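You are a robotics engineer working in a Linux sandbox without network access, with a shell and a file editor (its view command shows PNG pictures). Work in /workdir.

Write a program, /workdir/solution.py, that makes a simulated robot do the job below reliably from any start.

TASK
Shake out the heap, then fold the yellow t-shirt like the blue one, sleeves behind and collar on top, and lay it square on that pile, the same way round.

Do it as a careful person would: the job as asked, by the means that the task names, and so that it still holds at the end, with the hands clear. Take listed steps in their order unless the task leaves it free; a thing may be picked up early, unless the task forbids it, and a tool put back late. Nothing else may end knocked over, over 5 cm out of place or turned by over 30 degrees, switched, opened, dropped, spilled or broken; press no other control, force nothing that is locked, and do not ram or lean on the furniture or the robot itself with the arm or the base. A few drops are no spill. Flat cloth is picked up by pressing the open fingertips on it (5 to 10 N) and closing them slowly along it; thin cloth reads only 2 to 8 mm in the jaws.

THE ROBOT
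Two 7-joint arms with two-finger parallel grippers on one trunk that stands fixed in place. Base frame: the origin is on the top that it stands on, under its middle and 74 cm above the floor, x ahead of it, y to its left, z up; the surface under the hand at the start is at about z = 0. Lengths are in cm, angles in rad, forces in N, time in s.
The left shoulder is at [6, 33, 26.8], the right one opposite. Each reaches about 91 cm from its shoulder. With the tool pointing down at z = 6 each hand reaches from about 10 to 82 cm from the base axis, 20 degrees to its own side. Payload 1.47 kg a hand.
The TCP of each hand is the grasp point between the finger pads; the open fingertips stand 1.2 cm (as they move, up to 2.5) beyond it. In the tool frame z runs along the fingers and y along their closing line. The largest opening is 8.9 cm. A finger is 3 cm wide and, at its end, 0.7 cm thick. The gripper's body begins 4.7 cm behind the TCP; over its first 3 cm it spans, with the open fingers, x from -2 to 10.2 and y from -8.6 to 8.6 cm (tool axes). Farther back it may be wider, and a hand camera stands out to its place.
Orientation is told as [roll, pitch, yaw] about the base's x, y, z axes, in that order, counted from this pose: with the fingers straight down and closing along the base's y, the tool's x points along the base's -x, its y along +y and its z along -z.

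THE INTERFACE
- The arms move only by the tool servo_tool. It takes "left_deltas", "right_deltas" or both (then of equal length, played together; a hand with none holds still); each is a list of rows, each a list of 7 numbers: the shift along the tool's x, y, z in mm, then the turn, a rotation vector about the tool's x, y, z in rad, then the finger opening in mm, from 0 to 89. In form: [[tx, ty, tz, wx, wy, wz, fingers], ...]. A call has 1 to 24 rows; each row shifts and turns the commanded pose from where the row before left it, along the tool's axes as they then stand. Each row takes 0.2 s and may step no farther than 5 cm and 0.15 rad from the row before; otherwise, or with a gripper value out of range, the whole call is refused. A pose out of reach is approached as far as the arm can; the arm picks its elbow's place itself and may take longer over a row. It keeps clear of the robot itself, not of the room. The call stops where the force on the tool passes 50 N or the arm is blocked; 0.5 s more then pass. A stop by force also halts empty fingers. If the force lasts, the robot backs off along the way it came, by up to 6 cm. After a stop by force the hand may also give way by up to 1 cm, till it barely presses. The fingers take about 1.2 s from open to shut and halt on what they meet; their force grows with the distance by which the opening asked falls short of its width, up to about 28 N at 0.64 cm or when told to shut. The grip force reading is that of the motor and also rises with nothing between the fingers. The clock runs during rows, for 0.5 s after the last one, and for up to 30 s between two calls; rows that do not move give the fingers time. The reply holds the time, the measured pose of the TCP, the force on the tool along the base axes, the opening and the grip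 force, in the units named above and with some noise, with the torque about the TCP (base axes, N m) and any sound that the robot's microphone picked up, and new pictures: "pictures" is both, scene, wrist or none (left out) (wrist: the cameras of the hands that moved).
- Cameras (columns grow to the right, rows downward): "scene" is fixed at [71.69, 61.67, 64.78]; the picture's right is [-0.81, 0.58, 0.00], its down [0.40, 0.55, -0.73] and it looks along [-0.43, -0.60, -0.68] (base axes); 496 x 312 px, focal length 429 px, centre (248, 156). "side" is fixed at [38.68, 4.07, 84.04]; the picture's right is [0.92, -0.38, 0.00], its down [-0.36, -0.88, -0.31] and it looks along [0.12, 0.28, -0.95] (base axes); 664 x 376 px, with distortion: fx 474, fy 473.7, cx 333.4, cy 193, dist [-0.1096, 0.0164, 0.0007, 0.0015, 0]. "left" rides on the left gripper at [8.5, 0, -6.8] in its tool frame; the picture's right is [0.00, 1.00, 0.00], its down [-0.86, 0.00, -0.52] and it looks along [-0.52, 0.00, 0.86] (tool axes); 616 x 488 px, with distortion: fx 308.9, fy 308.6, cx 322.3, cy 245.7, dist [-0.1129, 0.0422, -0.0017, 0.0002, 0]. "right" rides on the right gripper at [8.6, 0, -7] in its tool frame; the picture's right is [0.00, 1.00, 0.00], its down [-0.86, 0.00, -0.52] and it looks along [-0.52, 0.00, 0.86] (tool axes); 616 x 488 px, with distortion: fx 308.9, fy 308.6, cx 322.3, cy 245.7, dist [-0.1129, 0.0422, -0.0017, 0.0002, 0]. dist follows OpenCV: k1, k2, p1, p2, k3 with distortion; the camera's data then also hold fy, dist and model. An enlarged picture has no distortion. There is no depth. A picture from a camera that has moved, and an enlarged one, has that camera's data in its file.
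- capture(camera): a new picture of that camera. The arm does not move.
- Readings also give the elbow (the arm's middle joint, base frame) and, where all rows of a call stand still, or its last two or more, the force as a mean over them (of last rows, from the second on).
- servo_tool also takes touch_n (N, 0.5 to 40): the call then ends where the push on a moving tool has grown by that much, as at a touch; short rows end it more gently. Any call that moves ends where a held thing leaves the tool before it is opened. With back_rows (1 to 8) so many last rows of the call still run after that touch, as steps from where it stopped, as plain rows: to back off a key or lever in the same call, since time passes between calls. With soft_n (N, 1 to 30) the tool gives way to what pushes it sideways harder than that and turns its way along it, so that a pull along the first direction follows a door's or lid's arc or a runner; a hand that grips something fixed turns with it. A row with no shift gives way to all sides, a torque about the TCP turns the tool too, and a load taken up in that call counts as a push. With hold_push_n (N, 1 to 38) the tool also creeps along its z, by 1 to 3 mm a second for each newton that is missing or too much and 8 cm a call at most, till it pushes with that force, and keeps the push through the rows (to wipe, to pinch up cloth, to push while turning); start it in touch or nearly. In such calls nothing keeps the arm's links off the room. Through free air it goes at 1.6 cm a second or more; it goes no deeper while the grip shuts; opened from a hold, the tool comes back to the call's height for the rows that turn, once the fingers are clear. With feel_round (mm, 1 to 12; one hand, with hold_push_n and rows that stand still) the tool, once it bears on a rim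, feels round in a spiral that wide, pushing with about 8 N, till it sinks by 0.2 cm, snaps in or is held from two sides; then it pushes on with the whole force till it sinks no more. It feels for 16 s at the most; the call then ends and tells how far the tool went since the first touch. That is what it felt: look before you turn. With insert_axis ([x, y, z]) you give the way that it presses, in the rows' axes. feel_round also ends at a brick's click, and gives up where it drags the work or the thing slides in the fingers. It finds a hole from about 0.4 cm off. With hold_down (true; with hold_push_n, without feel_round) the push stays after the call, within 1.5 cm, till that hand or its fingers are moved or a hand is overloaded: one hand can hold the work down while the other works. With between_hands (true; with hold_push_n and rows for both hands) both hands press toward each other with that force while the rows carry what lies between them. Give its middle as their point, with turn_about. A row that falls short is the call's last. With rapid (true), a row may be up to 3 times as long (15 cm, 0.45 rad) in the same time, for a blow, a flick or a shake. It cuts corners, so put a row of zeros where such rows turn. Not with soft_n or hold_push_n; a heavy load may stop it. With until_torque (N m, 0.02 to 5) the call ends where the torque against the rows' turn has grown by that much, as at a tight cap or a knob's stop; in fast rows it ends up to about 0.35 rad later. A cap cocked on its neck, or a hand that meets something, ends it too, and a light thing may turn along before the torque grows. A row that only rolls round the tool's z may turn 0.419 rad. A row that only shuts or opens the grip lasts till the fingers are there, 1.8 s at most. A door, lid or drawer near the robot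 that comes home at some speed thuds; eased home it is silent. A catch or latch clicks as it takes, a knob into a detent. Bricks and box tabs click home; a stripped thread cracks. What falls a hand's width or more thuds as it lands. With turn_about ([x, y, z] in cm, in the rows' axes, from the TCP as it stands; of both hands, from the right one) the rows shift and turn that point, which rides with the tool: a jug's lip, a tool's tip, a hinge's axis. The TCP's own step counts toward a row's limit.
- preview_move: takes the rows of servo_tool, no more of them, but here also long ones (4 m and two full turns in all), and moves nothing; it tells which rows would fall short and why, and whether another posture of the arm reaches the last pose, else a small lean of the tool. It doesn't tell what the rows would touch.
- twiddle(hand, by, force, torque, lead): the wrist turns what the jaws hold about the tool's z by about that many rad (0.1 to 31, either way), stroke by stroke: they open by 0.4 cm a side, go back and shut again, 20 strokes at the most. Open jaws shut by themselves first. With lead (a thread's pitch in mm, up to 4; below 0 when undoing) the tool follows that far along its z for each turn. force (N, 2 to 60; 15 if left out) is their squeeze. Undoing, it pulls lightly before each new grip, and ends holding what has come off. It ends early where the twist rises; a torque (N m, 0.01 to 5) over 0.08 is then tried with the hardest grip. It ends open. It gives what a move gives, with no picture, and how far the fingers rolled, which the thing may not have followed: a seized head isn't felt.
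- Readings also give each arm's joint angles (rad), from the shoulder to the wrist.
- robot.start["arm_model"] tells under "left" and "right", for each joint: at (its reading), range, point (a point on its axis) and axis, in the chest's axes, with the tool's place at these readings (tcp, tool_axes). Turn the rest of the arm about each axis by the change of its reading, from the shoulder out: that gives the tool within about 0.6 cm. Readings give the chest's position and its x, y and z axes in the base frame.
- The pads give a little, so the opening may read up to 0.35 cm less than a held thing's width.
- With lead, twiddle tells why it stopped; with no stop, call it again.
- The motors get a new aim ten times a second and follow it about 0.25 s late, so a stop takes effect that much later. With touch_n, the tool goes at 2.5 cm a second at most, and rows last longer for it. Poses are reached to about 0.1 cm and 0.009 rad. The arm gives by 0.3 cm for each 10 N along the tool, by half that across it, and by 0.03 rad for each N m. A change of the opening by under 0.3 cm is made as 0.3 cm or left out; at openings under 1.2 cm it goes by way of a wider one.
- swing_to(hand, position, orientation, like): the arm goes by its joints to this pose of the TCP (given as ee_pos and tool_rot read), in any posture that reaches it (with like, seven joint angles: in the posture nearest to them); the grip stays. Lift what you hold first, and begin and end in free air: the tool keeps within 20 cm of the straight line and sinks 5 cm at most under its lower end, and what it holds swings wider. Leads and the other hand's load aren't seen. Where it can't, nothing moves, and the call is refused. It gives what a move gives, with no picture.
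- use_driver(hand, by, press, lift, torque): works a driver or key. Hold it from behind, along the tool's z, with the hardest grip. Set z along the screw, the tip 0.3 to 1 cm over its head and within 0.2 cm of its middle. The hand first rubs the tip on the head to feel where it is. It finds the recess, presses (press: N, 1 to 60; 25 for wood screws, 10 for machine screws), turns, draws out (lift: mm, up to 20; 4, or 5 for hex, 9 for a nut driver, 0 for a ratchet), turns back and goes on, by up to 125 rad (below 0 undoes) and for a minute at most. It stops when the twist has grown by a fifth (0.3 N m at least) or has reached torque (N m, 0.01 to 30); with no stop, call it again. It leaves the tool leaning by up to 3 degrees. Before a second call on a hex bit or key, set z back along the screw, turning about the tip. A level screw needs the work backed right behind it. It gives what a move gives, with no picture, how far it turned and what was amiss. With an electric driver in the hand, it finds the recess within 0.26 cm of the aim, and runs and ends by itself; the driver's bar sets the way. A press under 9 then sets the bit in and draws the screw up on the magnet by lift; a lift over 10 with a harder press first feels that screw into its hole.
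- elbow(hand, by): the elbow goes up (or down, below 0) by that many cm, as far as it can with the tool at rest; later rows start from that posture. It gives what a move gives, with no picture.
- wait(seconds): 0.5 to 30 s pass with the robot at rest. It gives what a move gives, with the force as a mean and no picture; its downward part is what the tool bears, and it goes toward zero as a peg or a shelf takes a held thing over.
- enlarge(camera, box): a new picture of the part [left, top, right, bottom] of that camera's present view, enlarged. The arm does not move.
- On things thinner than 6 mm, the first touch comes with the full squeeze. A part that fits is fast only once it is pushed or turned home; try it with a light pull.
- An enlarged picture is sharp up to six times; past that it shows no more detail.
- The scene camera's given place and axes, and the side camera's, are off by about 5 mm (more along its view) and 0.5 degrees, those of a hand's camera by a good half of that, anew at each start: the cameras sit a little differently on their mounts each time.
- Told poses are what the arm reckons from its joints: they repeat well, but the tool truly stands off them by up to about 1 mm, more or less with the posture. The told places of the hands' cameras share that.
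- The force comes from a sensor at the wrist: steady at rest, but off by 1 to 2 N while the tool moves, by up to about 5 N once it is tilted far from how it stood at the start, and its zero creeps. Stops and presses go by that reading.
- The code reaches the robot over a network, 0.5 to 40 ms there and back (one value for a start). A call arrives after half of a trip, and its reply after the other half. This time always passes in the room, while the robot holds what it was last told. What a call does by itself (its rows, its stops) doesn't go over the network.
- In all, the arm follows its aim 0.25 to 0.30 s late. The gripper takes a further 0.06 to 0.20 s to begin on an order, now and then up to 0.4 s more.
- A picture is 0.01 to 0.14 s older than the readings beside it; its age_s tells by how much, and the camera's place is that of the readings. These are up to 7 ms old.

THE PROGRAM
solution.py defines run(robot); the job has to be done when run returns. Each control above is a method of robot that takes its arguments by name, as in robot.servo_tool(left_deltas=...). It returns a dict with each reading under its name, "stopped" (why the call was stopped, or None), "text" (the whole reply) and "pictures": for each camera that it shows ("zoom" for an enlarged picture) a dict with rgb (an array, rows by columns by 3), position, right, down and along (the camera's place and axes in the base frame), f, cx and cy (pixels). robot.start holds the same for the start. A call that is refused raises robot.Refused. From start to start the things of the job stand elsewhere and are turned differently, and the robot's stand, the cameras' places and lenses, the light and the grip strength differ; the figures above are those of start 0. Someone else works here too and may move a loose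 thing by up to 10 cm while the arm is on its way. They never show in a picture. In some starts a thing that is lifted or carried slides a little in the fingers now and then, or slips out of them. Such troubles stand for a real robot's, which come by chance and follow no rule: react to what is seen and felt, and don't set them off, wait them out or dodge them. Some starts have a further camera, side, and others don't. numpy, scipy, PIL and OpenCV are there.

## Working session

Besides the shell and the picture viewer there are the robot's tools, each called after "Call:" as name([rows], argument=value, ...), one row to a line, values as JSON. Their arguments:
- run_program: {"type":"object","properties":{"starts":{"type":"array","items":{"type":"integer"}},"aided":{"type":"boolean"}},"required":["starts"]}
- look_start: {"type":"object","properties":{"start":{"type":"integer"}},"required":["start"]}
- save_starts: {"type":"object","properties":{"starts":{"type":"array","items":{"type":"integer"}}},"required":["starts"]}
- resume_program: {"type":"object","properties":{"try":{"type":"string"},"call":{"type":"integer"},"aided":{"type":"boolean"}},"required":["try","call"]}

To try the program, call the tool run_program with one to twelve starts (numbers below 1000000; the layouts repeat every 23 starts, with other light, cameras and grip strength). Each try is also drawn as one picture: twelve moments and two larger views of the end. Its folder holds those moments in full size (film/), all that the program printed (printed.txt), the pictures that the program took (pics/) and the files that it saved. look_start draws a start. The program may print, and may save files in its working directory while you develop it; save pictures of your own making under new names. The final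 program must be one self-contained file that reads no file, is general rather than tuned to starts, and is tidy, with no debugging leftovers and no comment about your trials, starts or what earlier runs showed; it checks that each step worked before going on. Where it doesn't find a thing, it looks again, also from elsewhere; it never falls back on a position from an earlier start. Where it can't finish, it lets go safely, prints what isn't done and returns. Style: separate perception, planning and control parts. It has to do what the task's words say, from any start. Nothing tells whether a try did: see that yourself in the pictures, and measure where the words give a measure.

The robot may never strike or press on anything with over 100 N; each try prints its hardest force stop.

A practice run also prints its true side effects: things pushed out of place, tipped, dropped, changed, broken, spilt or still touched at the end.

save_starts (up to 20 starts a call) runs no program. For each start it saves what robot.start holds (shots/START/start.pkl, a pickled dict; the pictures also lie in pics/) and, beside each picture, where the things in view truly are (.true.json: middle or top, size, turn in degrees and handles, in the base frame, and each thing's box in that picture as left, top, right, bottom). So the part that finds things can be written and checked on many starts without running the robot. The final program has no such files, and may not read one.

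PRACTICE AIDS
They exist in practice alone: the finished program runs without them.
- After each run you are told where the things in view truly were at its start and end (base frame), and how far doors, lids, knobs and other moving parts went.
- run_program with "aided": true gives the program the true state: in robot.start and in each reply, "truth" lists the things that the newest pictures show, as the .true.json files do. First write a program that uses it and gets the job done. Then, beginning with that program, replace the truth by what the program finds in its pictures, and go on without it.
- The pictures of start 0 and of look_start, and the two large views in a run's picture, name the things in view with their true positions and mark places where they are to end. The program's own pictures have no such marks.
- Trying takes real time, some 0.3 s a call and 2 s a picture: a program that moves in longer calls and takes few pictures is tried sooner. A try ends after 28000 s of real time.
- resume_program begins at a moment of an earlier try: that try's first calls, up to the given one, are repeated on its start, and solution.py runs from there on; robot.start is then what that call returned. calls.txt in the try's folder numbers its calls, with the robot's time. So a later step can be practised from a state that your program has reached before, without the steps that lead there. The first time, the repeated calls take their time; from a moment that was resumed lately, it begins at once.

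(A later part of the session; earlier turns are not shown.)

```bash
cd /workdir && ls runs/024_start49 runs/024_start49/film runs/024_start49/pics | head -80; cat dev/zoom.py; cat dev/dbg2.py; cat dev/dbg.py
```

```text
runs/024_start49:
calls.txt
film
film.png
lift148.pkl
log.txt
pics
printed.txt
solution.py
v01_look.pkl
v01_look.png
v02_look.pkl
v02_look.png
v03_look.pkl
v03_look.png
v04_look.pkl
v04_look.png
v05_look.pkl
v05_look.png
v06_look.pkl
v06_look.png
v07_look.pkl
v07_look.png
v08_look.pkl
v08_look.png
v09_look.pkl
v09_look.png
v10_look.pkl
v10_look.png
v11_look.pkl
v11_look.png
v12_look.pkl
v12_look.png

runs/024_start49/film:
00_0s.png
01_18s.png
02_46s.png
03_63s.png
04_92s.png
05_112s.png
06_146s.png
07_177s.png
08_226s.png
09_273s.png
10_330s.png
11_377s.png

runs/024_start49/pics:
000_left.json
000_left.png
000_right.json
000_right.png
000_scene.json
000_scene.png
000_side.json
000_side.png
005_left.json
005_left.png
008_right.json
008_right.png
011_right.json
011_right.png
015_right.json
015_right.png
017_left.json
017_left.png
038_left.json
038_left.png
050_right.json
050_right.png
068_left.json
068_left.png
085_left.json
085_left.png
102_left.json
102_left.png
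114_left.json
114_left.png
126_left.json
"""python3 dev/zoom.py size radius 'RUN/start/view[@x,y]' ...  raw picture crops with the pinches that follow"""
import sys,ast; sys.path.insert(0,'/workdir/dev')
from lib import *
size,r=int(sys.argv[1]),float(sys.argv[2]); ims=[]
def fine(pic,c,r,size,h=0.5):
    g=np.linspace(r,-r,size); P=np.dstack([np.repeat((c[0]+g)[:,None],size,1),np.repeat((c[1]+g)[None],size,0),np.full((size,size),h)])
    return cv2.remap(pic['rgb'],project(pic,P).astype(np.float32),None,cv2.INTER_CUBIC)[...,::-1].copy()
for a in sys.argv[3:]:
    a,_,c=a.partition('@'); run,st,k=a.split('/')
    d=glob.glob(f'/workdir/runs/{run}_start{st}')[0]; f=glob.glob(f'{d}/v{int(k):02d}_*.pkl')[0]
    pic,g,truth=pickle.load(open(f,'rb'))[:3]
    if c: c=np.array([float(v) for v in c.split(',')])
    else:
        o=find_shirt(TopView(pic,2.0,g and Pose(*g))).outline; c=(o.min(0)+o.max(0))/2
    im=fine(pic,c,r,size,6.0 if c[1]<-25 else 1.5 if r<20 else 0.5); px=lambda p:tuple(int(v) for v in ((c[1]+r-p[1])*size/2/r,(c[0]+r-p[0])*size/2/r))
    L=open(d+'/log.txt').read().split(f'== look {int(k)} ')[1].split('== look')[0]
    for m in re.finditer(r'== pinch (\w+) (\[.*?\]) (\[.*?\])',L):
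        e,i=np.array(ast.literal_eval(m[2])),np.array(ast.literal_eval(m[3])); cv2.arrowedLine(im,px(e),px(e+2.5*i),(0,0,255),1,cv2.LINE_AA)
    if truth:
        for t,m in zip('HHSSN',truth['own_corners']+[truth['neck']]): cv2.circle(im,px(m),3,(255,0,0),-1)
    cv2.putText(im,a,(3,13),0,0.45,(255,255,255),1); ims.append(im)
montage(ims)
def _wrap(name):
    f = getattr(Job, name)
    def g(s, *a, **k):
        log("==", name, *[x for x in a if isinstance(x, (int, float, str))])
        try: r = f(s, *a, **k)
        except Trouble as e:
            log("== trouble in", name, e); raise
        if name == "find_pile": log("pile", s.pile.centre, s.pile.axis, s.pile.length, s.pile.width, s.pile_top, "wall", s.room.wall)
        return r
    setattr(Job, name, g)
for _n in [n for n in vars(Job) if n.startswith(("spread", "draw", "fold_side", "fold_in", "find_pile", "fetch", "trail", "turn", "let_go", "set_down", "lay", "pat", "stack"))]: _wrap(_n)
_look = Job.look
def _looked(s, *a, **k):
    shape = _look(s, *a, **k)
    b = find_body(shape, s.shirt_width)
    log("== look", _views[0] + 1, "top", (s.hands.truth or {}).get("top_z"), "area", shape.area, "print", shape.printed, *(("w", b.width, "l", b.length, "m", b.misfit, "rise", b.rise, "hem", b.hem) if b else ()))
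    dump("look", shape.view, shape, truth=s.hands.truth)
    return shape
Job.look = _looked
_lap = Job.look_at_packet
def _lapped(s, near, axis, floor):
    shape, p = _lap(s, near, axis, floor)
    f = stacking_flaws(shape, p, s.pile) if floor else folding_flaws(shape, p, s.pile)
    log("check", "pile" if floor else "table", s.pile.local(p.centre) if floor else p.centre, wrap(heading(p.axis) - heading(axis)), p.length, p.width, "size/out/square/collar/front/place", np.array(list(f.values())), "top", (s.hands.truth or {}).get("top_z"))
    return shape, p
Job.look_at_packet = _lapped
_pinch = Skills.pinch
def _pinched(s, grasps):
    for h, g in grasps.items(): log("== pinch", h, g.edge, g.inward, "facing", float(g.facing))
    return _pinch(s, grasps)
Skills.pinch = _pinched
_cl = Job.check_lift
def _lifted(s, grasps):
    pics = {c: dict(s.hands.picture(c)) for c in ("left", "right", "scene")}
    t = s.hands.truth or {}
    log("lift", [s.hands.width(h) for h in HANDS], t.get("own_corners"))
    _pickle.dump((pics, {h: (p.p, p.axes, p.grip) for h in HANDS for p in [s.hands.pose(h)]}, {h: (g.edge, g.inward, g.depth) for h, g in grasps.items()}, t), open("lift%03d.pkl" % s.hands.n, "wb"))
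    return _cl(s, grasps)
Job.check_lift = _lifted

# ---- development only
import re as _re, time as _time, pickle as _pickle, os as _os, traceback as _tb
_T0 = _time.time()
_LOG = open("log.txt", "a", buffering=1)
def log(*a):
    print(*[np.round(x, 2).tolist() if isinstance(x, (np.ndarray, float)) else x for x in a], file=_LOG)
_call = Hands.call
Hands.n = 0
Hands.truth = None
def _logged(s, control, **a):
    try:
        rep = _call(s, control, **a)
    except Exception as e:
        log("REFUSED", control, e); raise
    s.n += 1
    if rep.get("truth"):
        for t in rep["truth"]:
            if t["name"].startswith("yellow"): s.truth = t
    l = s.reading
    f = lambda v, n=1: ",".join("%.*f" % (n, x) for x in v)
    if control in ("capture", "enlarge"):
        t = s.truth
        log("#%d pic %s" % (s.n, a.get("camera")), *([t["own_corners"], t["neck"], t["lies_open"]] if t else []))
    else:
        opts = {k: v for k, v in a.items() if not k.endswith("deltas") and k not in ("like", "orientation", "position")}
        n = len(a.get("left_deltas") or a.get("right_deltas") or [])
        hs = [h for h in HANDS if h + "_deltas" in a or a.get("hand") == h or control == "wait"]
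        log("#%d %s %d %s t=%.1f w=%.0f" % (s.n, control[:5], n, opts or "", l["t"], _time.time() - _T0), " | ".join("%s p %s F %s w %.2f g %.0f q %s" % (h[0], f(l[h + "_ee_pos"]), f(l[h + "_contact_force"]), l[h + "_width"], l[h + "_grasp_force"], f(l[h + "_joint angles"])) for h in hs), ("STOP " + rep["stopped"][:110]) if rep.get("stopped") else "")
        for line in rep["text"].splitlines():
            if "joints allow" not in line and "mean force" not in line and not line.startswith("stopped in") and not _re.match(r"(t|chest \w+|stopped|(left|right)_(ee_pos|tool_rot|contact_force|torque|width|grasp_force|joint angles|elbow)):", line): log("     !", line[:300])
    return rep
Hands.call = _logged
START = int(_os.getcwd().split("start")[-1].split("_")[0]) if "start" in _os.getcwd() else -1
_views = [0]
def dump(tag, view, shape=None, marks=(), lines=(), truth=None):
    im = np.clip(view.rgb, 0, 255).astype(np.uint8)[..., ::-1].copy()
    im[~view.seen] //= 3
    if shape is not None:
        cv2.polylines(im, [to_cells(shape.outline).round().astype(np.int32)], True, (255, 0, 255), 1)
    for l in lines: cv2.polylines(im, [to_cells(np.array(l)[:, :2]).round().astype(np.int32)], True, (255, 255, 0), 1)
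    for m in marks: cv2.circle(im, tuple(int(v) for v in to_cells(np.array(m[:2]))), 5, (0, 0, 255), 2)
    if truth:
        for k, m in zip("HHSSN", truth["own_corners"] + [truth["neck"]]):
            cv2.putText(im, k, tuple(int(v) for v in to_cells(np.array(m[:2])) + (-5, 5)), 0, 0.5, (255, 0, 0), 2)
    _views[0] += 1
    cv2.imwrite("v%02d_%s.png" % (_views[0], tag), im)
    _pickle.dump((dict(view.picture), view.gripper and (view.gripper.p, view.gripper.axes, view.gripper.grip), truth), open("v%02d_%s.pkl" % (_views[0], tag), "wb"))
def resumed(robot):
    if "arm_model" not in robot.start:
        robot.start["arm_model"] = _pickle.load(open("/workdir/shots/%d/start.pkl" % (START % 23), "rb"))["arm_model"]
    H = Hands(robot)
    for h in HANDS: H.grip[h] = min(89.0, H.width(h) * 10) if H.width(h) > 1.6 else 0.0
    for t in robot.start.get("truth") or []:
        if t["name"].startswith("yellow"): H.truth = t
    return H
```

```bash
cd /workdir && python3 dev/zoom.py 380 15 024/36/11 024/37/9 024/38/10 024/39/9 024/44/18 024/46/9 024/47/12 024/48/10 024/49/12 024/50/9 024/52/10 024/54/9; cat runs/024_start49/printed.txt | head -20
```

```text
A step failed: the folded shirt is not right: it does not lie square on the pile.
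Not done: the yellow shirt does not lie neatly folded on the pile.
```

View /workdir/view/a.png

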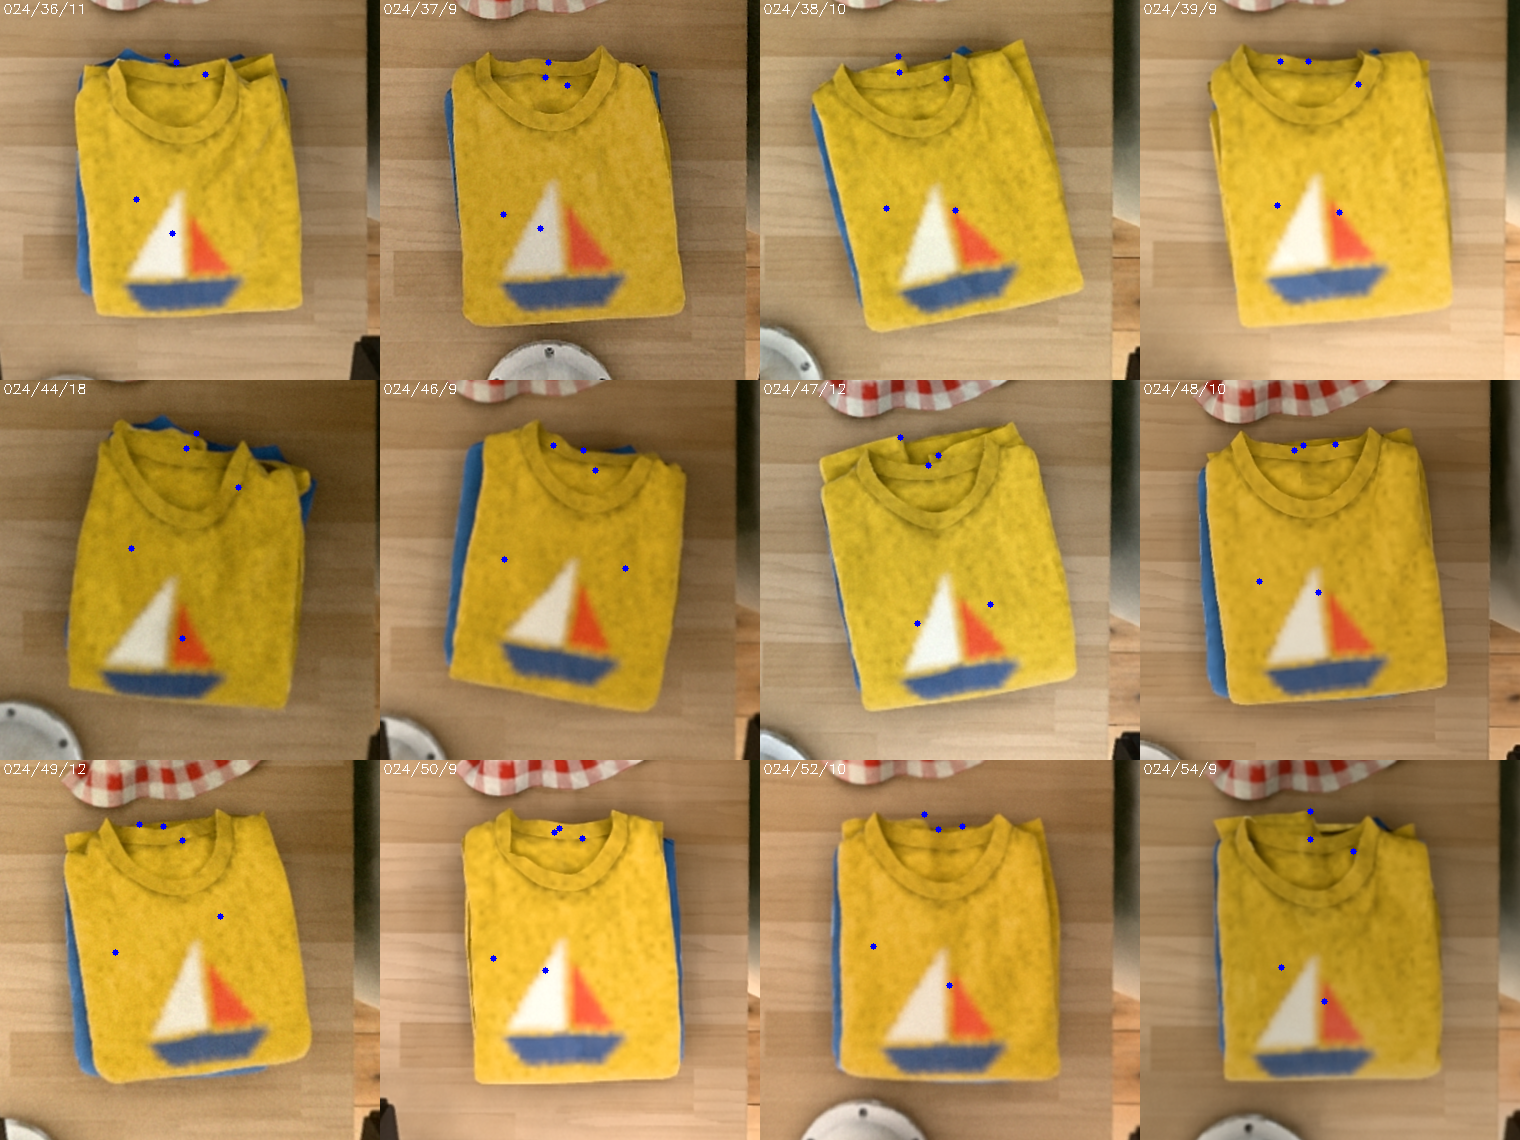

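View /workdir/runs/024_start36/film.png

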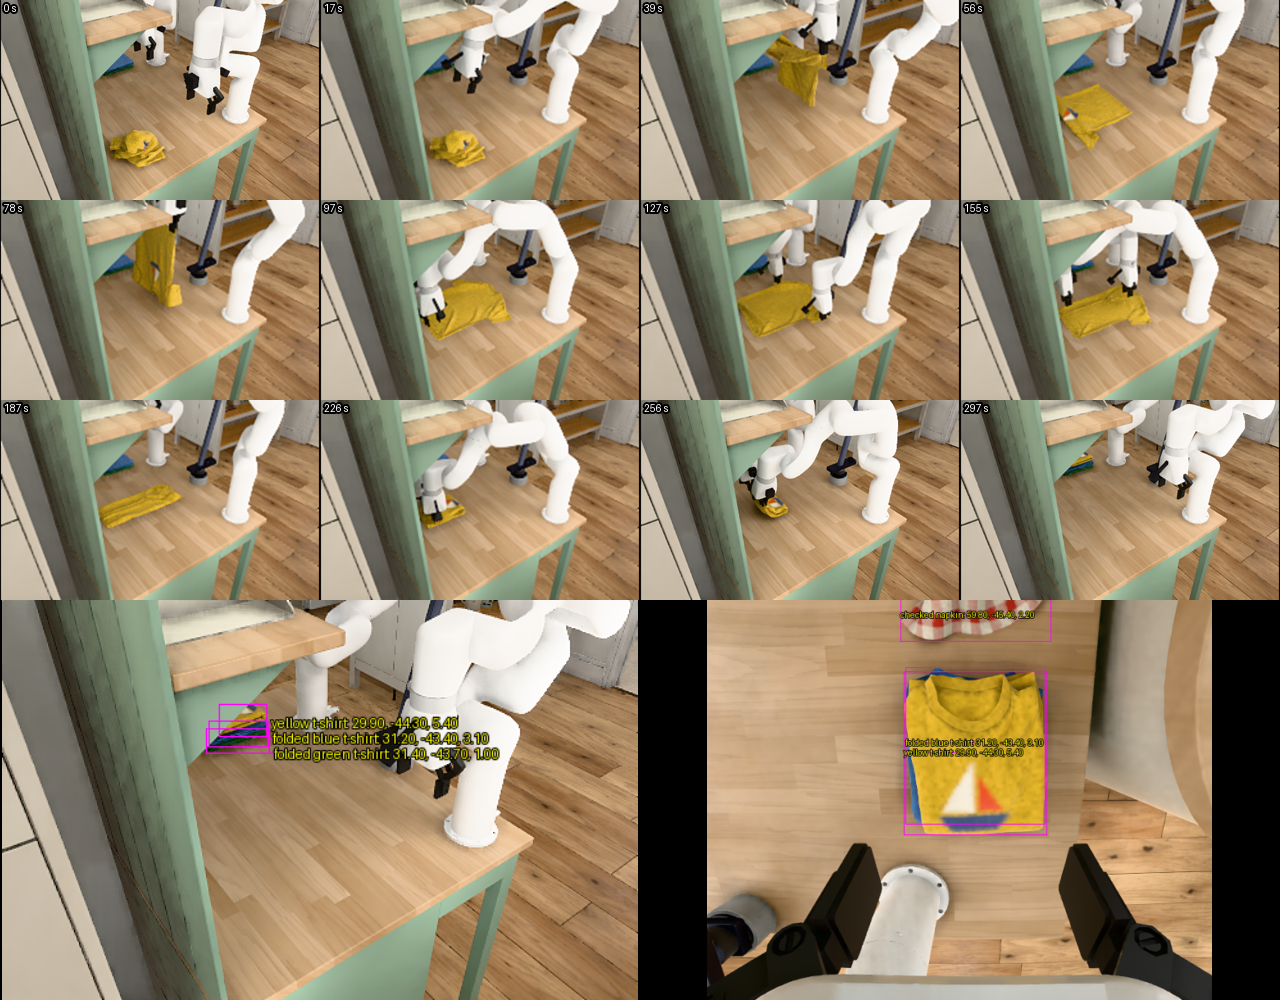

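```bash
cd /workdir && grep -n -B12 -A12 "STOP" runs/024_start36/log.txt | cut -c1-250 | head -50; echo; grep -n -B8 -A3 "out of reach" runs/024_start47/log.txt | cut -c1-250 | head -30;  grep -n -B8 -A3 "out of reach" runs/024_start44/log.txt | cut -c1-250 | head -50
```

```text
16-== spread_by_tips
17-== pinch left [49.6, 34.72] [0.47, -0.88] facing 0.49
18-== pinch right [61.2, 13.27] [-0.0, 1.0] facing 0.0
19-#12 servo 17  t=21.2 w=29 l p 49.7,34.4,10.8 F 0.4,-0.1,-0.3 w 4.81 g 0 q 0.3,0.1,-0.3,2.3,0.0,0.7,0.4 | r p 60.8,13.8,11.2 F 0.9,0.3,0.1 w 4.85 g 0 q 0.4,1.0,0.7,1.0,-0.8,1.2,1.1 
20-#13 elbow 0 {'hand': 'right', 'by': 30.0} t=22.6 w=31 r p 60.7,13.8,11.1 F 0.2,-0.2,-0.2 w 4.85 g 0 q 0.4,1.0,0.6,1.0,-0.7,1.1,1.0 
21-     ! right hand out of reach, approached as far as the arm can: row 1
22-#14 servo 5  t=24.2 w=37 l p 49.9,34.3,2.8 F -0.6,0.1,3.9 w 4.81 g 0 q 0.3,0.3,-0.3,2.4,0.2,0.5,0.3 | r p 60.8,13.7,2.9 F 0.1,-0.1,0.2 w 4.85 g 1 q 0.4,1.1,0.6,1.1,-0.8,1.0,1.1 
23-#15 servo 7 {'hold_push_n': 7.0} t=26.1 w=55 l p 51.0,32.4,3.0 F -0.4,1.9,6.3 w 0.29 g 6 q 0.3,0.3,-0.3,2.3,0.2,0.5,0.4 | r p 61.0,16.0,2.9 F 0.0,-1.8,6.8 w 0.29 g 9 q 0.5,1.2,0.6,0.9,-0.7,1.0,1.1 
24-#16 servo 3  t=28.6 w=78 l p 51.1,32.4,3.1 F -0.2,0.2,1.5 w 0.25 g 28 q 0.3,0.3,-0.3,2.3,0.2,0.5,0.4 | r p 61.0,16.0,3.0 F 0.2,-0.2,0.2 w 0.21 g 28 q 0.5,1.2,0.6,0.9,-0.7,1.0,1.1 
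25-== spread 34.0 53.12
26-#17 servo 16  t=33.2 w=146 l p 30.6,9.1,37.9 F -0.1,0.2,-0.2 w 0.25 g 28 q 0.7,-0.4,0.1,2.0,0.0,1.6,0.7 | r p 30.6,-9.2,38.0 F 0.0,-0.1,-0.5 w 0.21 g 27 q -0.1,-0.6,0.6,2.0,0.3,1.6,1.0 
27-#18 servo 24 {'touch_n': 2.5} t=38.7 w=217 l p 30.6,21.1,37.7 F 0.1,-0.5,-0.5 w 0.25 g 28 q 0.6,-0.7,-0.1,2.2,-0.1,1.6,0.5 | r p 30.7,-21.2,38.1 F 0.1,0.4,-0.6 w 0.21 g 28 q -0.1,-0.7,0.4,2.2,0.2,1.7,0.7 
28:#19 servo 11 {'touch_n': 2.5} t=41.5 w=249 l p 30.5,25.7,37.8 F 0.0,-2.1,-0.3 w 0.25 g 28 q 0.6,-0.7,-0.2,2.2,-0.1,1.7,0.4 | r p 30.5,-25.8,38.2 F 0.1,2.7,-0.5 w 0.25 g 28 q -0.1,-0.8,0.3,2.2,0.2,1.7,0.6 STOP stopped in row 11 (left hand): the for
29-#20 servo 10 {'rapid': True} t=44.1 w=274 l p 30.7,25.7,37.8 F 0.1,-2.7,-0.4 w 0.25 g 28 q 0.6,-0.7,-0.2,2.2,-0.1,1.7,0.4 | r p 30.6,-25.8,38.1 F 0.1,2.6,-0.5 w 0.25 g 28 q -0.1,-0.8,0.3,2.2,0.2,1.7,0.6 
30-#21 servo 20  t=48.7 w=319 l p 56.7,25.6,3.3 F -0.3,-2.1,0.6 w 0.25 g 28 q 0.5,0.5,-0.4,2.1,0.3,0.7,-0.1 | r p 56.9,-25.6,3.2 F 0.0,2.5,0.6 w 0.25 g 28 q -0.2,0.5,0.4,2.1,-0.3,0.7,0.9 
31-#22 servo 1  t=49.9 w=327 l p 56.7,25.6,3.2 F 0.0,0.3,0.1 w 1.44 g 0 q 0.5,0.5,-0.4,2.1,0.3,0.6,-0.1 | r p 56.8,-25.7,3.2 F 0.1,-0.1,-0.1 w 1.44 g 0 q -0.2,0.5,0.4,2.1,-0.3,0.7,0.9 
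32-#23 servo 7  t=51.9 w=335 l p 61.1,25.6,9.4 F 0.0,0.2,-0.2 w 3.44 g 0 q 0.5,0.5,-0.4,1.9,0.2,0.9,-0.1 | r p 61.4,-25.6,9.5 F -0.2,0.1,-0.3 w 3.44 g 0 q -0.3,0.5,0.4,1.8,-0.3,0.9,0.9 
33-#24 servo 16  t=55.7 w=339 l p 34.4,-0.1,44.9 F -0.4,0.4,0.3 w 8.87 g 0 q 0.7,-0.2,0.2,1.7,-0.2,1.5,1.0 | r p 30.9,-38.0,28.1 F 0.0,-0.2,-0.2 w 8.87 g 0 q -0.3,-0.8,0.1,2.5,0.1,1.4,-0.3 
34-#25 pic left [[30.0, 14.6, 0.3], [30.5, -16.6, 0.8], [56.3, -24.2, 0.1], [56.9, 21.3, 0.5]] [50.3, -0.8, 0.2] 0.7
35-== look 2 top 2.6 area 1039.76 print 20.4 w 31.21 l 30.33 m 0.64 rise [1.0, -0.01] hem [29.64, -0.79]
36-== spread_by_hem
37-== pinch left [29.99, 12.51] [1.0, -0.01] facing -1.58
38-== pinch right [30.0, -14.1] [1.0, -0.01] facing 1.56
39-#26 servo 16  t=60.0 w=346 l p 30.2,12.7,10.6 F -0.5,0.3,-0.9 w 4.28 g 0 q 1.1,-0.3,-0.4,2.7,-0.2,0.7,-0.7 | r p 30.2,-14.1,10.5 F 0.1,-0.1,0.1 w 4.28 g 0 q 0.4,-0.4,0.3,2.8,0.2,0.7,-1.0 
40-#27 servo 6  t=61.8 w=352 l p 30.1,12.4,2.7 F -0.2,0.1,0.3 w 4.28 g 0 q 1.1,-0.0,-0.4,2.8,-0.0,0.4,-0.8 | r p 30.1,-14.2,2.7 F 0.1,-0.1,0.6 w 4.28 g 0 q 0.3,-0.1,0.3,2.8,0.1,0.4,-1.0 
--
48-#34 servo 1  t=85.0 w=547 l p 56.7,14.2,3.2 F -0.2,0.0,0.4 w 1.44 g 0 q 0.8,0.6,-0.5,1.9,0.4,0.7,-1.5 | r p 56.9,-14.3,3.3 F 0.1,0.0,-0.1 w 1.52 g 0 q 0.2,0.5,0.2,1.9,-0.1,0.7,-1.1 
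49-#35 servo 7  t=87.2 w=559 l p 61.1,14.2,9.4 F -0.2,-0.2,-0.1 w 3.36 g 0 q 0.8,0.6,-0.5,1.7,0.4,0.9,-1.5 | r p 61.4,-14.4,9.6 F 0.0,0.0,0.2 w 3.40 g 0 q 0.2,0.5,0.2,1.7,-0.1,0.9,-1.2 
50-#36 servo 21  t=92.1 w=564 l p 34.4,-0.0,45.0 F -0.6,-0.4,-0.1 w 8.87 g 0 q 1.1,-0.2,-0.1,1.7,-0.3,1.5,1.0 | r p 30.9,-37.9,28.2 F 0.0,0.2,-0.1 w 8.87 g 0 q 0.0,-0.8,-0.2,2.5,-0.1,1.4,-0.1 
51-#37 pic left [[59.4, 14.3, 0.5], [58.1, -16.3, 0.9], [28.0, -20.5, 0.4], [24.8, 22.4, 0.8]] [16.4, 0.5, 0.3] 0.93
52-== look 3 top 2.8 area 1421.08 print 0.0 w 31.24 l 43.69 m 0.36 rise [-1.0, 0.04] hem [59.66, -0.65]
53-== turn_round
54-== pinch left [60.0, 12.67] [-1.0, 0.04] facing 1.53
55-== pinch right [58.78, -13.94] [-1.0, 0.04] facing 1.53
56-#38 servo 17  t=97.3 w=572 l p 60.0,12.8,10.9 F -0.3,0.1,-0.4 w 4.28 g 0 q 0.7,0.5,-0.4,1.7,0.2,0.9,1.8 | r p 58.5,-13.8,10.6 F 0.1,0.0,-0.2 w 4.28 g 0 q 0.5,0.4,-0.2,1.8,0.1,0.9,-1.2 
57-#39 servo 6  t=99.8 w=584 l p 59.8,12.7,2.6 F 0.1,-0.7,1.6 w 4.28 g 0 q 0.6,0.6,-0.3,1.8,0.3,0.8,1.7 | r p 58.6,-14.0,2.7 F -0.1,-0.2,1.2 w 4.28 g 0 q 0.5,0.6,-0.1,1.9,0.1,0.7,-1.3 
58-#40 servo 7 {'hold_push_n': 7.0} t=102.3 w=607 l p 57.8,12.8,2.7 F 1.5,-0.5,5.7 w 0.21 g 10 q 0.7,0.6,-0.3,1.9,0.3,0.7,1.7 | r p 56.6,-13.8,2.7 F -0.6,-0.8,7.1 w 0.29 g 10 q 0.5,0.5,-0.1,1.9,0.1,0.7,-1.2 
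59-#41 servo 3  t=104.7 w=637 l p 57.8,12.8,2.8 F -0.3,0.2,1.3 w 0.15 g 28 q 0.7,0.6,-0.3,1.9,0.3,0.7,1.7 | r p 56.6,-13.8,2.8 F 0.0,0.1,0.8 w 0.25 g 28 q 0.5,0.5,-0.1,1.9,0.1,0.7,-1.2 
60:#42 servo 24  t=106.1 w=651 l p 54.4,12.2,12.1 F 0.0,0.0,-0.2 w 0.00 g 23 q 0.8,0.3,-0.4,2.0,0.2,0.9,1.8 | r p 53.2,-13.4,12.1 F 0.0,0.3,0.3 w 0.25 g 28 q 0.5,0.3,-0.1,2.0,0.1,0.8,-1.2 STOP stopped in row 4 (left hand): the held thing left the too
61-== trouble in turn_round stopped in row 4 (left hand): the held thing left the tool; the commanded pose is now the measured one
62-== let_go
63-#43 servo 1  t=108.5 w=663 l p 54.4,12.2,11.9 F 0.0,-0.2,-0.2 w 4.01 g 0 q 0.8,0.3,-0.4,2.0,0.2,0.9,1.8 | r p 53.2,-13.4,12.2 F 0.0,0.0,0.0 w 0.25 g 28 q 0.5,0.3,-0.1,2.0,0.1,0.8,-1.2 
64-== set_down
65-#44 servo 2  t=110.0 w=671 l p 54.4,12.2,11.9 F -0.1,-0.1,-0.2 w 4.01 g 0 q 0.8,0.3,-0.4,2.0,0.2,0.9,1.8 | r p 53.2,-13.4,12.1 F 0.0,0.0,-0.1 w 3.95 g 0 q 0.5,0.3,-0.1,2.0,0.1,0.8,-1.2 
66-#45 servo 2  t=111.0 w=672 l p 54.4,12.3,18.0 F -0.2,-0.1,-0.3 w 4.01 g 0 q 0.8,0.3,-0.4,1.9,0.1,1.0,1.9 | r p 53.1,-13.4,17.9 F 0.0,-0.1,-0.2 w 3.95 g 0 q 0.5,0.2,-0.1,2.0,0.0,1.0,-1.2 
67-#46 servo 21  t=115.8 w=679 l p 34.3,-0.1,45.0 F -0.2,-0.5,-0.2 w 8.87 g 0 q 0.9,-0.2,0.1,1.7,-0.2,1.5,1.0 | r p 31.0,-38.0,28.2 F 0.2,0.1,0.2 w 8.87 g 0 q 0.2,-0.8,-0.3,2.5,-0.2,1.4,0.1 
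68-#47 pic left [[59.2, 12.8, 0.7], [57.8, -16.8, 0.4], [28.0, -20.5, 0.4], [25.3, 22.5, 0.9]] [16.5, 0.6, 0.4] 0.91
69-== look 4 top 2.7 area 1378.8 print 0.0 w 31.73 l 41.95 m 0.76 rise [-0.99, 0.1] hem [58.1, -1.95]
70-== draw_sleeves_out 0.0
71-== pinch left [28.07, 23.2] [-0.07, -1.0] facing -0.07

2-#2 swing 0 {'hand': 'right'} t=6.6 w=7 r p 31.6,-31.8,34.1 F -0.1,-0.3,0.0 w 8.88 g 0 q 0.1,-1.2,0.1,2.7,-0.2,1.2,0.2 
3-#3 swing 0 {'hand': 'left'} t=9.6 w=12 l p 40.3,22.0,31.1 F -0.2,-0.1,0.1 w 8.88 g 0 q 0.3,-0.9,0.1,2.8,-0.3,0.6,0.6 
4-#4 pic left [[42.6, 23.3, 0.1], [49.4, 25.9, 0.1], [57.5, 17.5, 0.1], [42.9, 31.8, 0.1]] [58.8, 25.7, 0.5] 0.21
5-== find_pile
6-#5 servo 6  t=12.2 w=16 l p 31.0,38.0,28.2 F 0.0,-0.2,0.0 w 8.88 g 0 q 0.3,-0.9,-0.3,2.5,-0.3,1.4,0.1 | r p 31.5,-31.8,34.1 F -0.2,0.2,0.3 w 8.88 g 0 q 0.1,-1.2,0.1,2.7,-0.2,1.2,0.2 
7-#6 pic right [[42.6, 23.3, 0.1], [49.4, 25.9, 0.1], [57.5, 17.5, 0.1], [42.9, 31.8, 0.1]] [58.8, 25.7, 0.5] 0.21
8-#7 servo 5  t=14.0 w=20 l p 31.0,38.0,28.2 F 0.1,0.0,-0.1 w 8.88 g 0 q 0.3,-0.9,-0.3,2.5,-0.3,1.4,0.1 | r p 27.3,-49.4,28.2 F -0.9,0.2,0.4 w 8.88 g 0 q -0.0,-1.3,-0.6,2.7,-0.4,1.2,-0.3 
9-#8 elbow 0 {'hand': 'right', 'by': 30.0} t=15.4 w=22 r p 27.3,-49.3,28.2 F -0.4,0.0,0.1 w 8.88 g 0 q -0.7,-1.1,-0.2,2.8,0.2,1.1,-0.8 
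10:     ! right hand out of reach, approached as far as the arm can: row 1
11-#9 pic right [[42.6, 23.3, 0.1], [49.4, 25.9, 0.1], [57.5, 17.5, 0.1], [42.9, 31.8, 0.1]] [58.8, 25.7, 0.5] 0.21
12-#10 servo 4  t=16.8 w=25 l p 31.0,38.0,28.2 F 0.1,-0.2,0.0 w 8.88 g 0 q 0.3,-0.8,-0.3,2.5,-0.3,1.4,0.1 | r p 30.8,-36.9,31.2 F 0.3,-0.1,0.4 w 8.88 g 0 q -0.6,-1.3,0.4,2.8,0.2,1.2,-0.4 
13-#11 elbow 0 {'hand': 'right', 'by': 30.0} t=18.1 w=26 r p 30.8,-36.9,31.3 F -0.1,0.2,0.0 w 8.88 g 0 q -0.0,-1.2,0.2,2.8,-0.2,1.2,0.0 
14:     ! right hand out of reach, approached as far as the arm can: row 1
15-#12 pic right [[42.6, 23.3, 0.1], [49.4, 25.9, 0.1], [57.5, 17.5, 0.1], [42.9, 31.8, 0.1]] [58.8, 25.7, 0.5] 0.21
16-pile [27.61, -50.09] [0.99, 0.16] 20.97 17.36 4.12 wall 71.2
17-#13 servo 6  t=20.1 w=30 l p 49.3,22.0,29.1 F -0.1,0.4,0.1 w 8.88 g 0 q 0.4,-0.3,-0.1,2.2,-0.2,0.9,0.4 | r p 31.0,-38.0,28.2 F -0.4,-0.1,0.5 w 8.88 g 0 q -0.1,-0.8,-0.1,2.5,-0.1,1.4,-0.1 
--
46-#32 servo 12  t=73.5 w=400 l p 29.7,13.2,44.8 F 0.2,-0.5,-0.1 w 0.24 g 28 q 1.1,-0.5,-0.3,1.8,-0.1,1.8,-0.7 | r p 29.8,-12.9,45.0 F -0.1,0.4,-0.4 w 0.24 g 28 q 0.9,-0.5,-0.1,1.8,-0.0,1.8,-0.8 
47-#33 servo 4 {'touch_n': 2.5} t=74.8 w=412 l p 29.7,14.6,44.9 F 0.1,-2.2,-0.3 w 0.24 g 28 q 1.1,-0.5,-0.3,1.9,-0.1,1.8,-0.8 | r p 29.8,-14.4,45.0 F -0.5,1.6,-0.1 w 0.24 g 28 q 0.8,-0.5,-0.1,1.9,-0.1,1.8,-0.8 
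48-#34 servo 10 {'rapid': True} t=77.3 w=437 l p 29.8,14.7,44.9 F -0.3,-1.6,-0.2 w 0.24 g 28 q 1.1,-0.5,-0.3,1.9,-0.1,1.8,-0.8 | r p 29.9,-14.4,45.1 F -0.3,1.9,0.2 w 0.24 g 28 q 0.9,-0.5,-0.1,1.9,-0.1,1.8,-0.8 
49-#35 servo 21  t=82.1 w=478 l p 56.1,14.1,3.2 F 0.0,-0.5,0.9 w 0.24 g 28 q 0.8,0.6,-0.5,2.0,0.4,0.7,-1.5 | r p 56.0,-14.1,3.1 F -0.7,0.6,1.5 w 0.24 g 28 q 0.6,0.5,-0.3,2.0,0.2,0.7,-1.4 
50-#36 servo 1  t=83.2 w=488 l p 56.1,14.1,3.1 F 0.2,0.0,0.1 w 1.44 g 0 q 0.8,0.6,-0.5,2.0,0.4,0.7,-1.5 | r p 55.9,-14.2,3.0 F -0.3,0.1,0.0 w 1.44 g 0 q 0.6,0.5,-0.3,2.0,0.2,0.7,-1.4 
51-#37 servo 7  t=85.3 w=501 l p 60.4,14.2,9.6 F 0.1,0.0,0.1 w 3.36 g 0 q 0.8,0.5,-0.6,1.8,0.4,0.8,-1.5 | r p 60.4,-14.1,9.4 F -0.7,0.2,0.3 w 3.36 g 0 q 0.6,0.5,-0.3,1.8,0.2,0.8,-1.3 
52-#38 servo 21  t=90.9 w=508 l p 33.7,0.1,45.0 F 0.3,0.1,-0.2 w 8.84 g 0 q 1.1,-0.2,-0.1,1.7,-0.3,1.5,1.0 | r p 31.1,-38.0,28.3 F -0.7,0.2,0.2 w 8.88 g 0 q 0.5,-0.9,-0.5,2.5,-0.4,1.5,0.2 
53-#39 elbow 0 {'hand': 'right', 'by': 30.0} t=92.1 w=510 r p 31.1,-38.0,28.3 F -0.7,-0.1,0.5 w 8.88 g 0 q 0.0,-0.8,-0.2,2.5,-0.1,1.4,-0.1 
54:     ! right hand out of reach, approached as far as the arm can: row 1
55-#40 pic left [[58.7, 14.3, 0.4], [57.8, -15.7, 1.6], [23.7, -20.7, 0.4], [25.2, 23.9, 0.5]] [15.7, 0.8, 0.2] 0.95
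56-== look 3 top 2.6 area 1425.48 print 0.0 w 30.65 l 43.48 m 0.34 rise [-1.0, 0.04] hem [58.75, -0.34]
57-== turn_round
--
2-#2 swing 0 {'hand': 'right'} t=6.8 w=7 r p 31.6,-31.8,34.1 F 0.7,1.2,0.4 w 8.88 g 0 q 0.1,-1.2,0.1,2.7,-0.2,1.2,0.2 
3-#3 swing 0 {'hand': 'left'} t=9.8 w=10 l p 40.2,22.0,31.2 F -0.4,0.3,0.0 w 8.88 g 0 q 0.3,-0.9,0.1,2.8,-0.3,0.6,0.6 
4-#4 pic left [[51.1, 27.0, 0.1], [58.4, 26.8, 0.1], [62.5, 15.9, 0.1], [54.7, 34.8, 0.1]] [67.0, 22.9, 0.5] 0.2
5-== find_pile
6-#5 servo 6  t=12.5 w=13 l p 30.9,38.0,28.2 F -0.1,0.0,0.2 w 8.88 g 0 q 0.3,-0.9,-0.3,2.5,-0.3,1.4,0.1 | r p 31.4,-31.8,34.1 F 0.7,0.9,0.1 w 8.88 g 0 q 0.1,-1.2,0.1,2.7,-0.2,1.2,0.2 
7-#6 pic right [[51.1, 27.0, 0.1], [58.4, 26.8, 0.1], [62.5, 15.9, 0.1], [54.7, 34.8, 0.1]] [67.0, 22.9, 0.5] 0.2
8-#7 servo 5  t=14.4 w=17 l p 31.0,38.0,28.1 F -0.1,0.1,0.2 w 8.88 g 0 q 0.3,-0.9,-0.4,2.5,-0.3,1.4,0.1 | r p 24.8,-48.5,28.2 F 0.8,0.8,0.4 w 8.88 g 0 q -0.1,-1.4,-0.6,2.8,-0.4,1.3,-0.3 
9-#8 elbow 0 {'hand': 'right', 'by': 30.0} t=15.8 w=18 r p 24.8,-48.4,28.2 F 0.6,1.2,0.2 w 8.88 g 0 q -0.7,-1.2,-0.2,2.8,0.1,1.2,-0.8 
10:     ! right hand out of reach, approached as far as the arm can: row 1
11-#9 pic right [[51.1, 27.0, 0.1], [58.4, 26.8, 0.1], [62.5, 15.9, 0.1], [54.7, 34.8, 0.1]] [67.0, 22.9, 0.5] 0.2
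12-#10 servo 4  t=17.5 w=21 l p 31.0,38.0,28.1 F -0.2,-0.1,0.3 w 8.88 g 0 q 0.3,-0.9,-0.4,2.5,-0.3,1.4,0.1 | r p 28.3,-35.8,31.3 F 0.0,0.5,0.2 w 8.88 g 0 q -0.6,-1.5,0.4,2.8,0.3,1.3,-0.5 
13-#11 elbow 0 {'hand': 'right', 'by': 30.0} t=19.0 w=23 r p 28.3,-35.9,31.3 F -0.2,1.2,-0.1 w 8.88 g 0 q 0.2,-1.3,0.1,2.8,-0.4,1.4,0.2 
14:     ! right hand out of reach, approached as far as the arm can: row 1
15-#12 pic right [[51.1, 27.0, 0.1], [58.4, 26.8, 0.1], [62.5, 15.9, 0.1], [54.7, 34.8, 0.1]] [67.0, 22.9, 0.5] 0.2
16-pile [25.54, -48.72] [0.97, -0.24] 20.98 17.34 4.46 wall 72.0
17-#13 servo 6  t=21.2 w=27 l p 49.7,21.9,28.9 F -0.1,0.1,0.2 w 8.88 g 0 q 0.5,-0.3,-0.2,2.2,-0.2,0.9,0.4 | r p 31.0,-38.1,28.1 F 0.0,0.0,0.1 w 8.88 g 0 q 0.2,-0.8,-0.3,2.5,-0.2,1.4,0.1 
--
46-#32 servo 12  t=81.3 w=563 l p 30.4,13.2,45.0 F -0.1,-0.4,-0.5 w 0.23 g 28 q 1.2,-0.5,-0.3,1.8,-0.2,1.8,-0.7 | r p 30.6,-13.1,45.0 F 0.2,0.2,-0.6 w 0.23 g 28 q 0.9,-0.5,-0.2,1.8,-0.1,1.8,-0.8 
47-#33 servo 4 {'touch_n': 2.5} t=82.6 w=571 l p 30.4,14.9,45.0 F -0.5,-2.5,-0.2 w 0.23 g 28 q 1.2,-0.5,-0.3,1.9,-0.2,1.8,-0.7 | r p 30.7,-14.8,45.0 F 0.3,1.7,-0.3 w 0.23 g 28 q 0.9,-0.5,-0.2,1.8,-0.1,1.8,-0.8 
48-#34 servo 10 {'rapid': True} t=85.2 w=591 l p 30.4,14.9,45.1 F -0.3,-2.3,0.3 w 0.23 g 28 q 1.2,-0.5,-0.4,1.9,-0.2,1.8,-0.7 | r p 30.8,-14.8,45.0 F 0.0,1.7,-0.6 w 0.23 g 28 q 0.9,-0.5,-0.2,1.8,-0.1,1.8,-0.8 
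49-#35 servo 21  t=90.2 w=630 l p 56.8,14.5,3.0 F -0.2,-2.0,0.9 w 0.23 g 27 q 0.9,0.6,-0.6,1.9,0.5,0.8,-1.6 | r p 56.9,-14.5,3.2 F 0.0,0.2,0.4 w 0.23 g 28 q 0.7,0.6,-0.4,1.9,0.3,0.7,-1.4 
50-#36 servo 1  t=91.2 w=637 l p 56.8,14.5,3.0 F 0.0,-0.5,0.5 w 1.45 g 0 q 0.9,0.6,-0.6,1.9,0.5,0.8,-1.6 | r p 57.0,-14.5,3.2 F 0.3,-0.6,0.3 w 1.45 g 0 q 0.7,0.6,-0.4,1.9,0.3,0.7,-1.4 
51-#37 servo 7  t=93.3 w=649 l p 61.1,14.6,9.3 F -0.3,-0.4,0.4 w 3.36 g 0 q 0.9,0.6,-0.7,1.8,0.5,0.9,-1.5 | r p 61.3,-14.6,9.6 F 0.7,-0.3,0.1 w 3.44 g 0 q 0.7,0.5,-0.4,1.8,0.3,0.8,-1.4 
52-#38 servo 21  t=98.1 w=654 l p 34.4,-0.1,45.0 F 0.0,-0.6,0.0 w 8.84 g 0 q 1.2,-0.2,-0.2,1.7,-0.3,1.5,1.0 | r p 30.9,-38.0,28.2 F 0.0,-0.6,-0.1 w 8.88 g 0 q 0.6,-1.0,-0.5,2.5,-0.4,1.5,0.3 
53-#39 elbow 0 {'hand': 'right', 'by': 30.0} t=99.4 w=656 r p 31.0,-37.9,28.2 F 0.1,-0.6,0.4 w 8.88 g 0 q -0.0,-0.8,-0.1,2.5,-0.1,1.4,-0.1 
54:     ! right hand out of reach, approached as far as the arm can: row 1
55-#40 pic left [[57.9, 15.9, 1.0], [59.7, -14.8, 1.1], [28.1, -21.6, 0.1], [25.1, 21.8, 0.3]] [16.3, -1.4, 0.2] 0.93
56-== look 3 top 3.4 area 1397.0 print 0.0 w 30.74 l 43.41 m 0.44 rise [-1.0, -0.03] hem [59.73, -0.29]
57-== turn_round
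--
84-#60 servo 21  t=157.8 w=1034 l p 34.3,-0.0,44.8 F -0.4,-0.5,0.3 w 8.84 g 0 q 1.3,-0.2,-0.3,1.7,-0.3,1.5,1.1 | r p 31.1,-38.0,28.1 F 0.4,-0.1,0.8 w 8.88 g 0 q -0.0,-0.8,-0.1,2.5,-0.1,1.4,-0.1 
85-#61 pic left [[57.9, -14.4, 0.2], [58.4, 15.6, 1.1], [22.6, 11.6, 1.9], [21.8, -12.3, 1.4]] [15.9, 1.0, 0.2] 0.89
86-== look 5 top 2.8 area 1331.96 print 39.72 w 31.21 l 42.34 m 0.22 rise [-1.0, 0.01] hem [58.37, -0.72]
87-== turn_round
88-== pinch left [58.4, 12.58] [-1.0, 0.01] facing 1.56
89-== pinch right [58.2, -14.02] [-1.0, 0.01] facing 1.56
90-#62 servo 17  t=162.9 w=1041 l p 58.2,12.6,10.9 F -0.1,-0.7,0.1 w 4.28 g 0 q 0.9,0.5,-0.6,1.8,0.3,0.9,1.7 | r p 57.8,-14.2,10.6 F 0.3,-0.4,0.4 w 4.24 g 0 q 0.4,0.4,-0.1,1.9,0.0,0.9,-1.2 
91-#63 elbow 0 {'hand': 'left', 'by': 30.0} t=163.9 w=1043 l p 58.2,12.6,10.9 F -0.3,-0.5,0.4 w 4.28 g 0 q 0.7,0.5,-0.3,1.8,0.2,0.9,1.8 
92:     ! left hand out of reach, approached as far as the arm can: row 1
93-#64 servo 6  t=166.5 w=1056 l p 58.3,12.6,2.6 F -0.5,-0.6,3.6 w 4.28 g 1 q 0.6,0.6,-0.3,1.8,0.2,0.7,1.8 | r p 58.0,-14.0,2.6 F 0.4,-0.6,2.3 w 4.28 g 0 q 0.4,0.6,-0.1,1.9,0.1,0.7,-1.3 
94-#65 servo 7 {'hold_push_n': 7.0} t=168.5 w=1072 l p 56.4,12.6,2.7 F 1.5,-0.5,5.4 w 0.36 g 10 q 0.7,0.6,-0.3,1.9,0.2,0.7,1.8 | r p 56.1,-14.0,2.7 F 2.2,-0.2,5.6 w 0.32 g 8 q 0.4,0.5,-0.1,2.0,0.1,0.7,-1.2 
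95-#66 servo 3  t=170.4 w=1087 l p 56.4,12.6,2.7 F -0.2,-0.4,2.6 w 0.27 g 28 q 0.7,0.6,-0.3,1.9,0.2,0.7,1.8 | r p 56.2,-13.9,2.8 F 0.5,-0.2,1.1 w 0.27 g 28 q 0.4,0.5,-0.1,2.0,0.1,0.7,-1.2 
--
104-== pinch left [23.66, -10.4] [-0.0, 1.0] facing 3.14
105-== pinch right [49.03, -9.2] [-0.0, 1.0] facing 3.14
106-#73 servo 24  t=194.4 w=1210 l p 23.7,-3.3,23.4 F -0.2,-0.7,0.3 w 4.24 g 0 q 1.4,-0.2,-0.3,2.3,-0.1,1.1,-2.0 | r p 48.0,-15.9,23.3 F 0.1,-0.4,0.5 w 4.33 g 0 q 0.7,-0.1,-0.3,2.1,-0.0,1.1,-2.7 
107-#74 servo 4  t=196.0 w=1212 l p 23.7,-10.3,10.6 F 0.1,-0.5,0.0 w 4.24 g 0 q 1.4,0.2,-0.3,2.2,0.1,0.8,-2.0 | r p 49.0,-9.1,10.6 F 0.6,-0.1,0.5 w 4.33 g 0 q 0.7,0.2,-0.2,2.1,0.1,0.8,-2.7 
108-#75 servo 6  t=197.7 w=1223 l p 23.7,-10.3,2.7 F 0.0,-0.1,0.7 w 4.24 g 0 q 1.5,0.4,-0.3,2.3,0.2,0.6,-2.1 | r p 49.1,-9.1,2.7 F 0.3,-0.3,1.1 w 4.33 g 0 q 0.7,0.4,-0.2,2.2,0.1,0.6,-2.7 
109-#76 servo 7 {'hold_push_n': 7.0} t=199.7 w=1245 l p 23.8,-8.4,2.7 F 0.2,-2.2,6.1 w 0.32 g 9 q 1.4,0.3,-0.3,2.3,0.2,0.5,-2.1 | r p 49.3,-6.9,2.7 F 0.1,-2.0,7.3 w 0.27 g 3 q 0.7,0.4,-0.2,2.1,0.1,0.6,-2.7 
110-#77 servo 3  t=206.1 w=1316 l p 23.8,-8.4,2.7 F 0.0,-0.6,0.9 w 0.27 g 28 q 1.4,0.3,-0.3,2.3,0.2,0.5,-2.1 | r p 49.3,-6.9,2.8 F 0.4,-0.5,2.4 w 0.27 g 3 q 0.7,0.4,-0.2,2.1,0.1,0.6,-2.7 
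```

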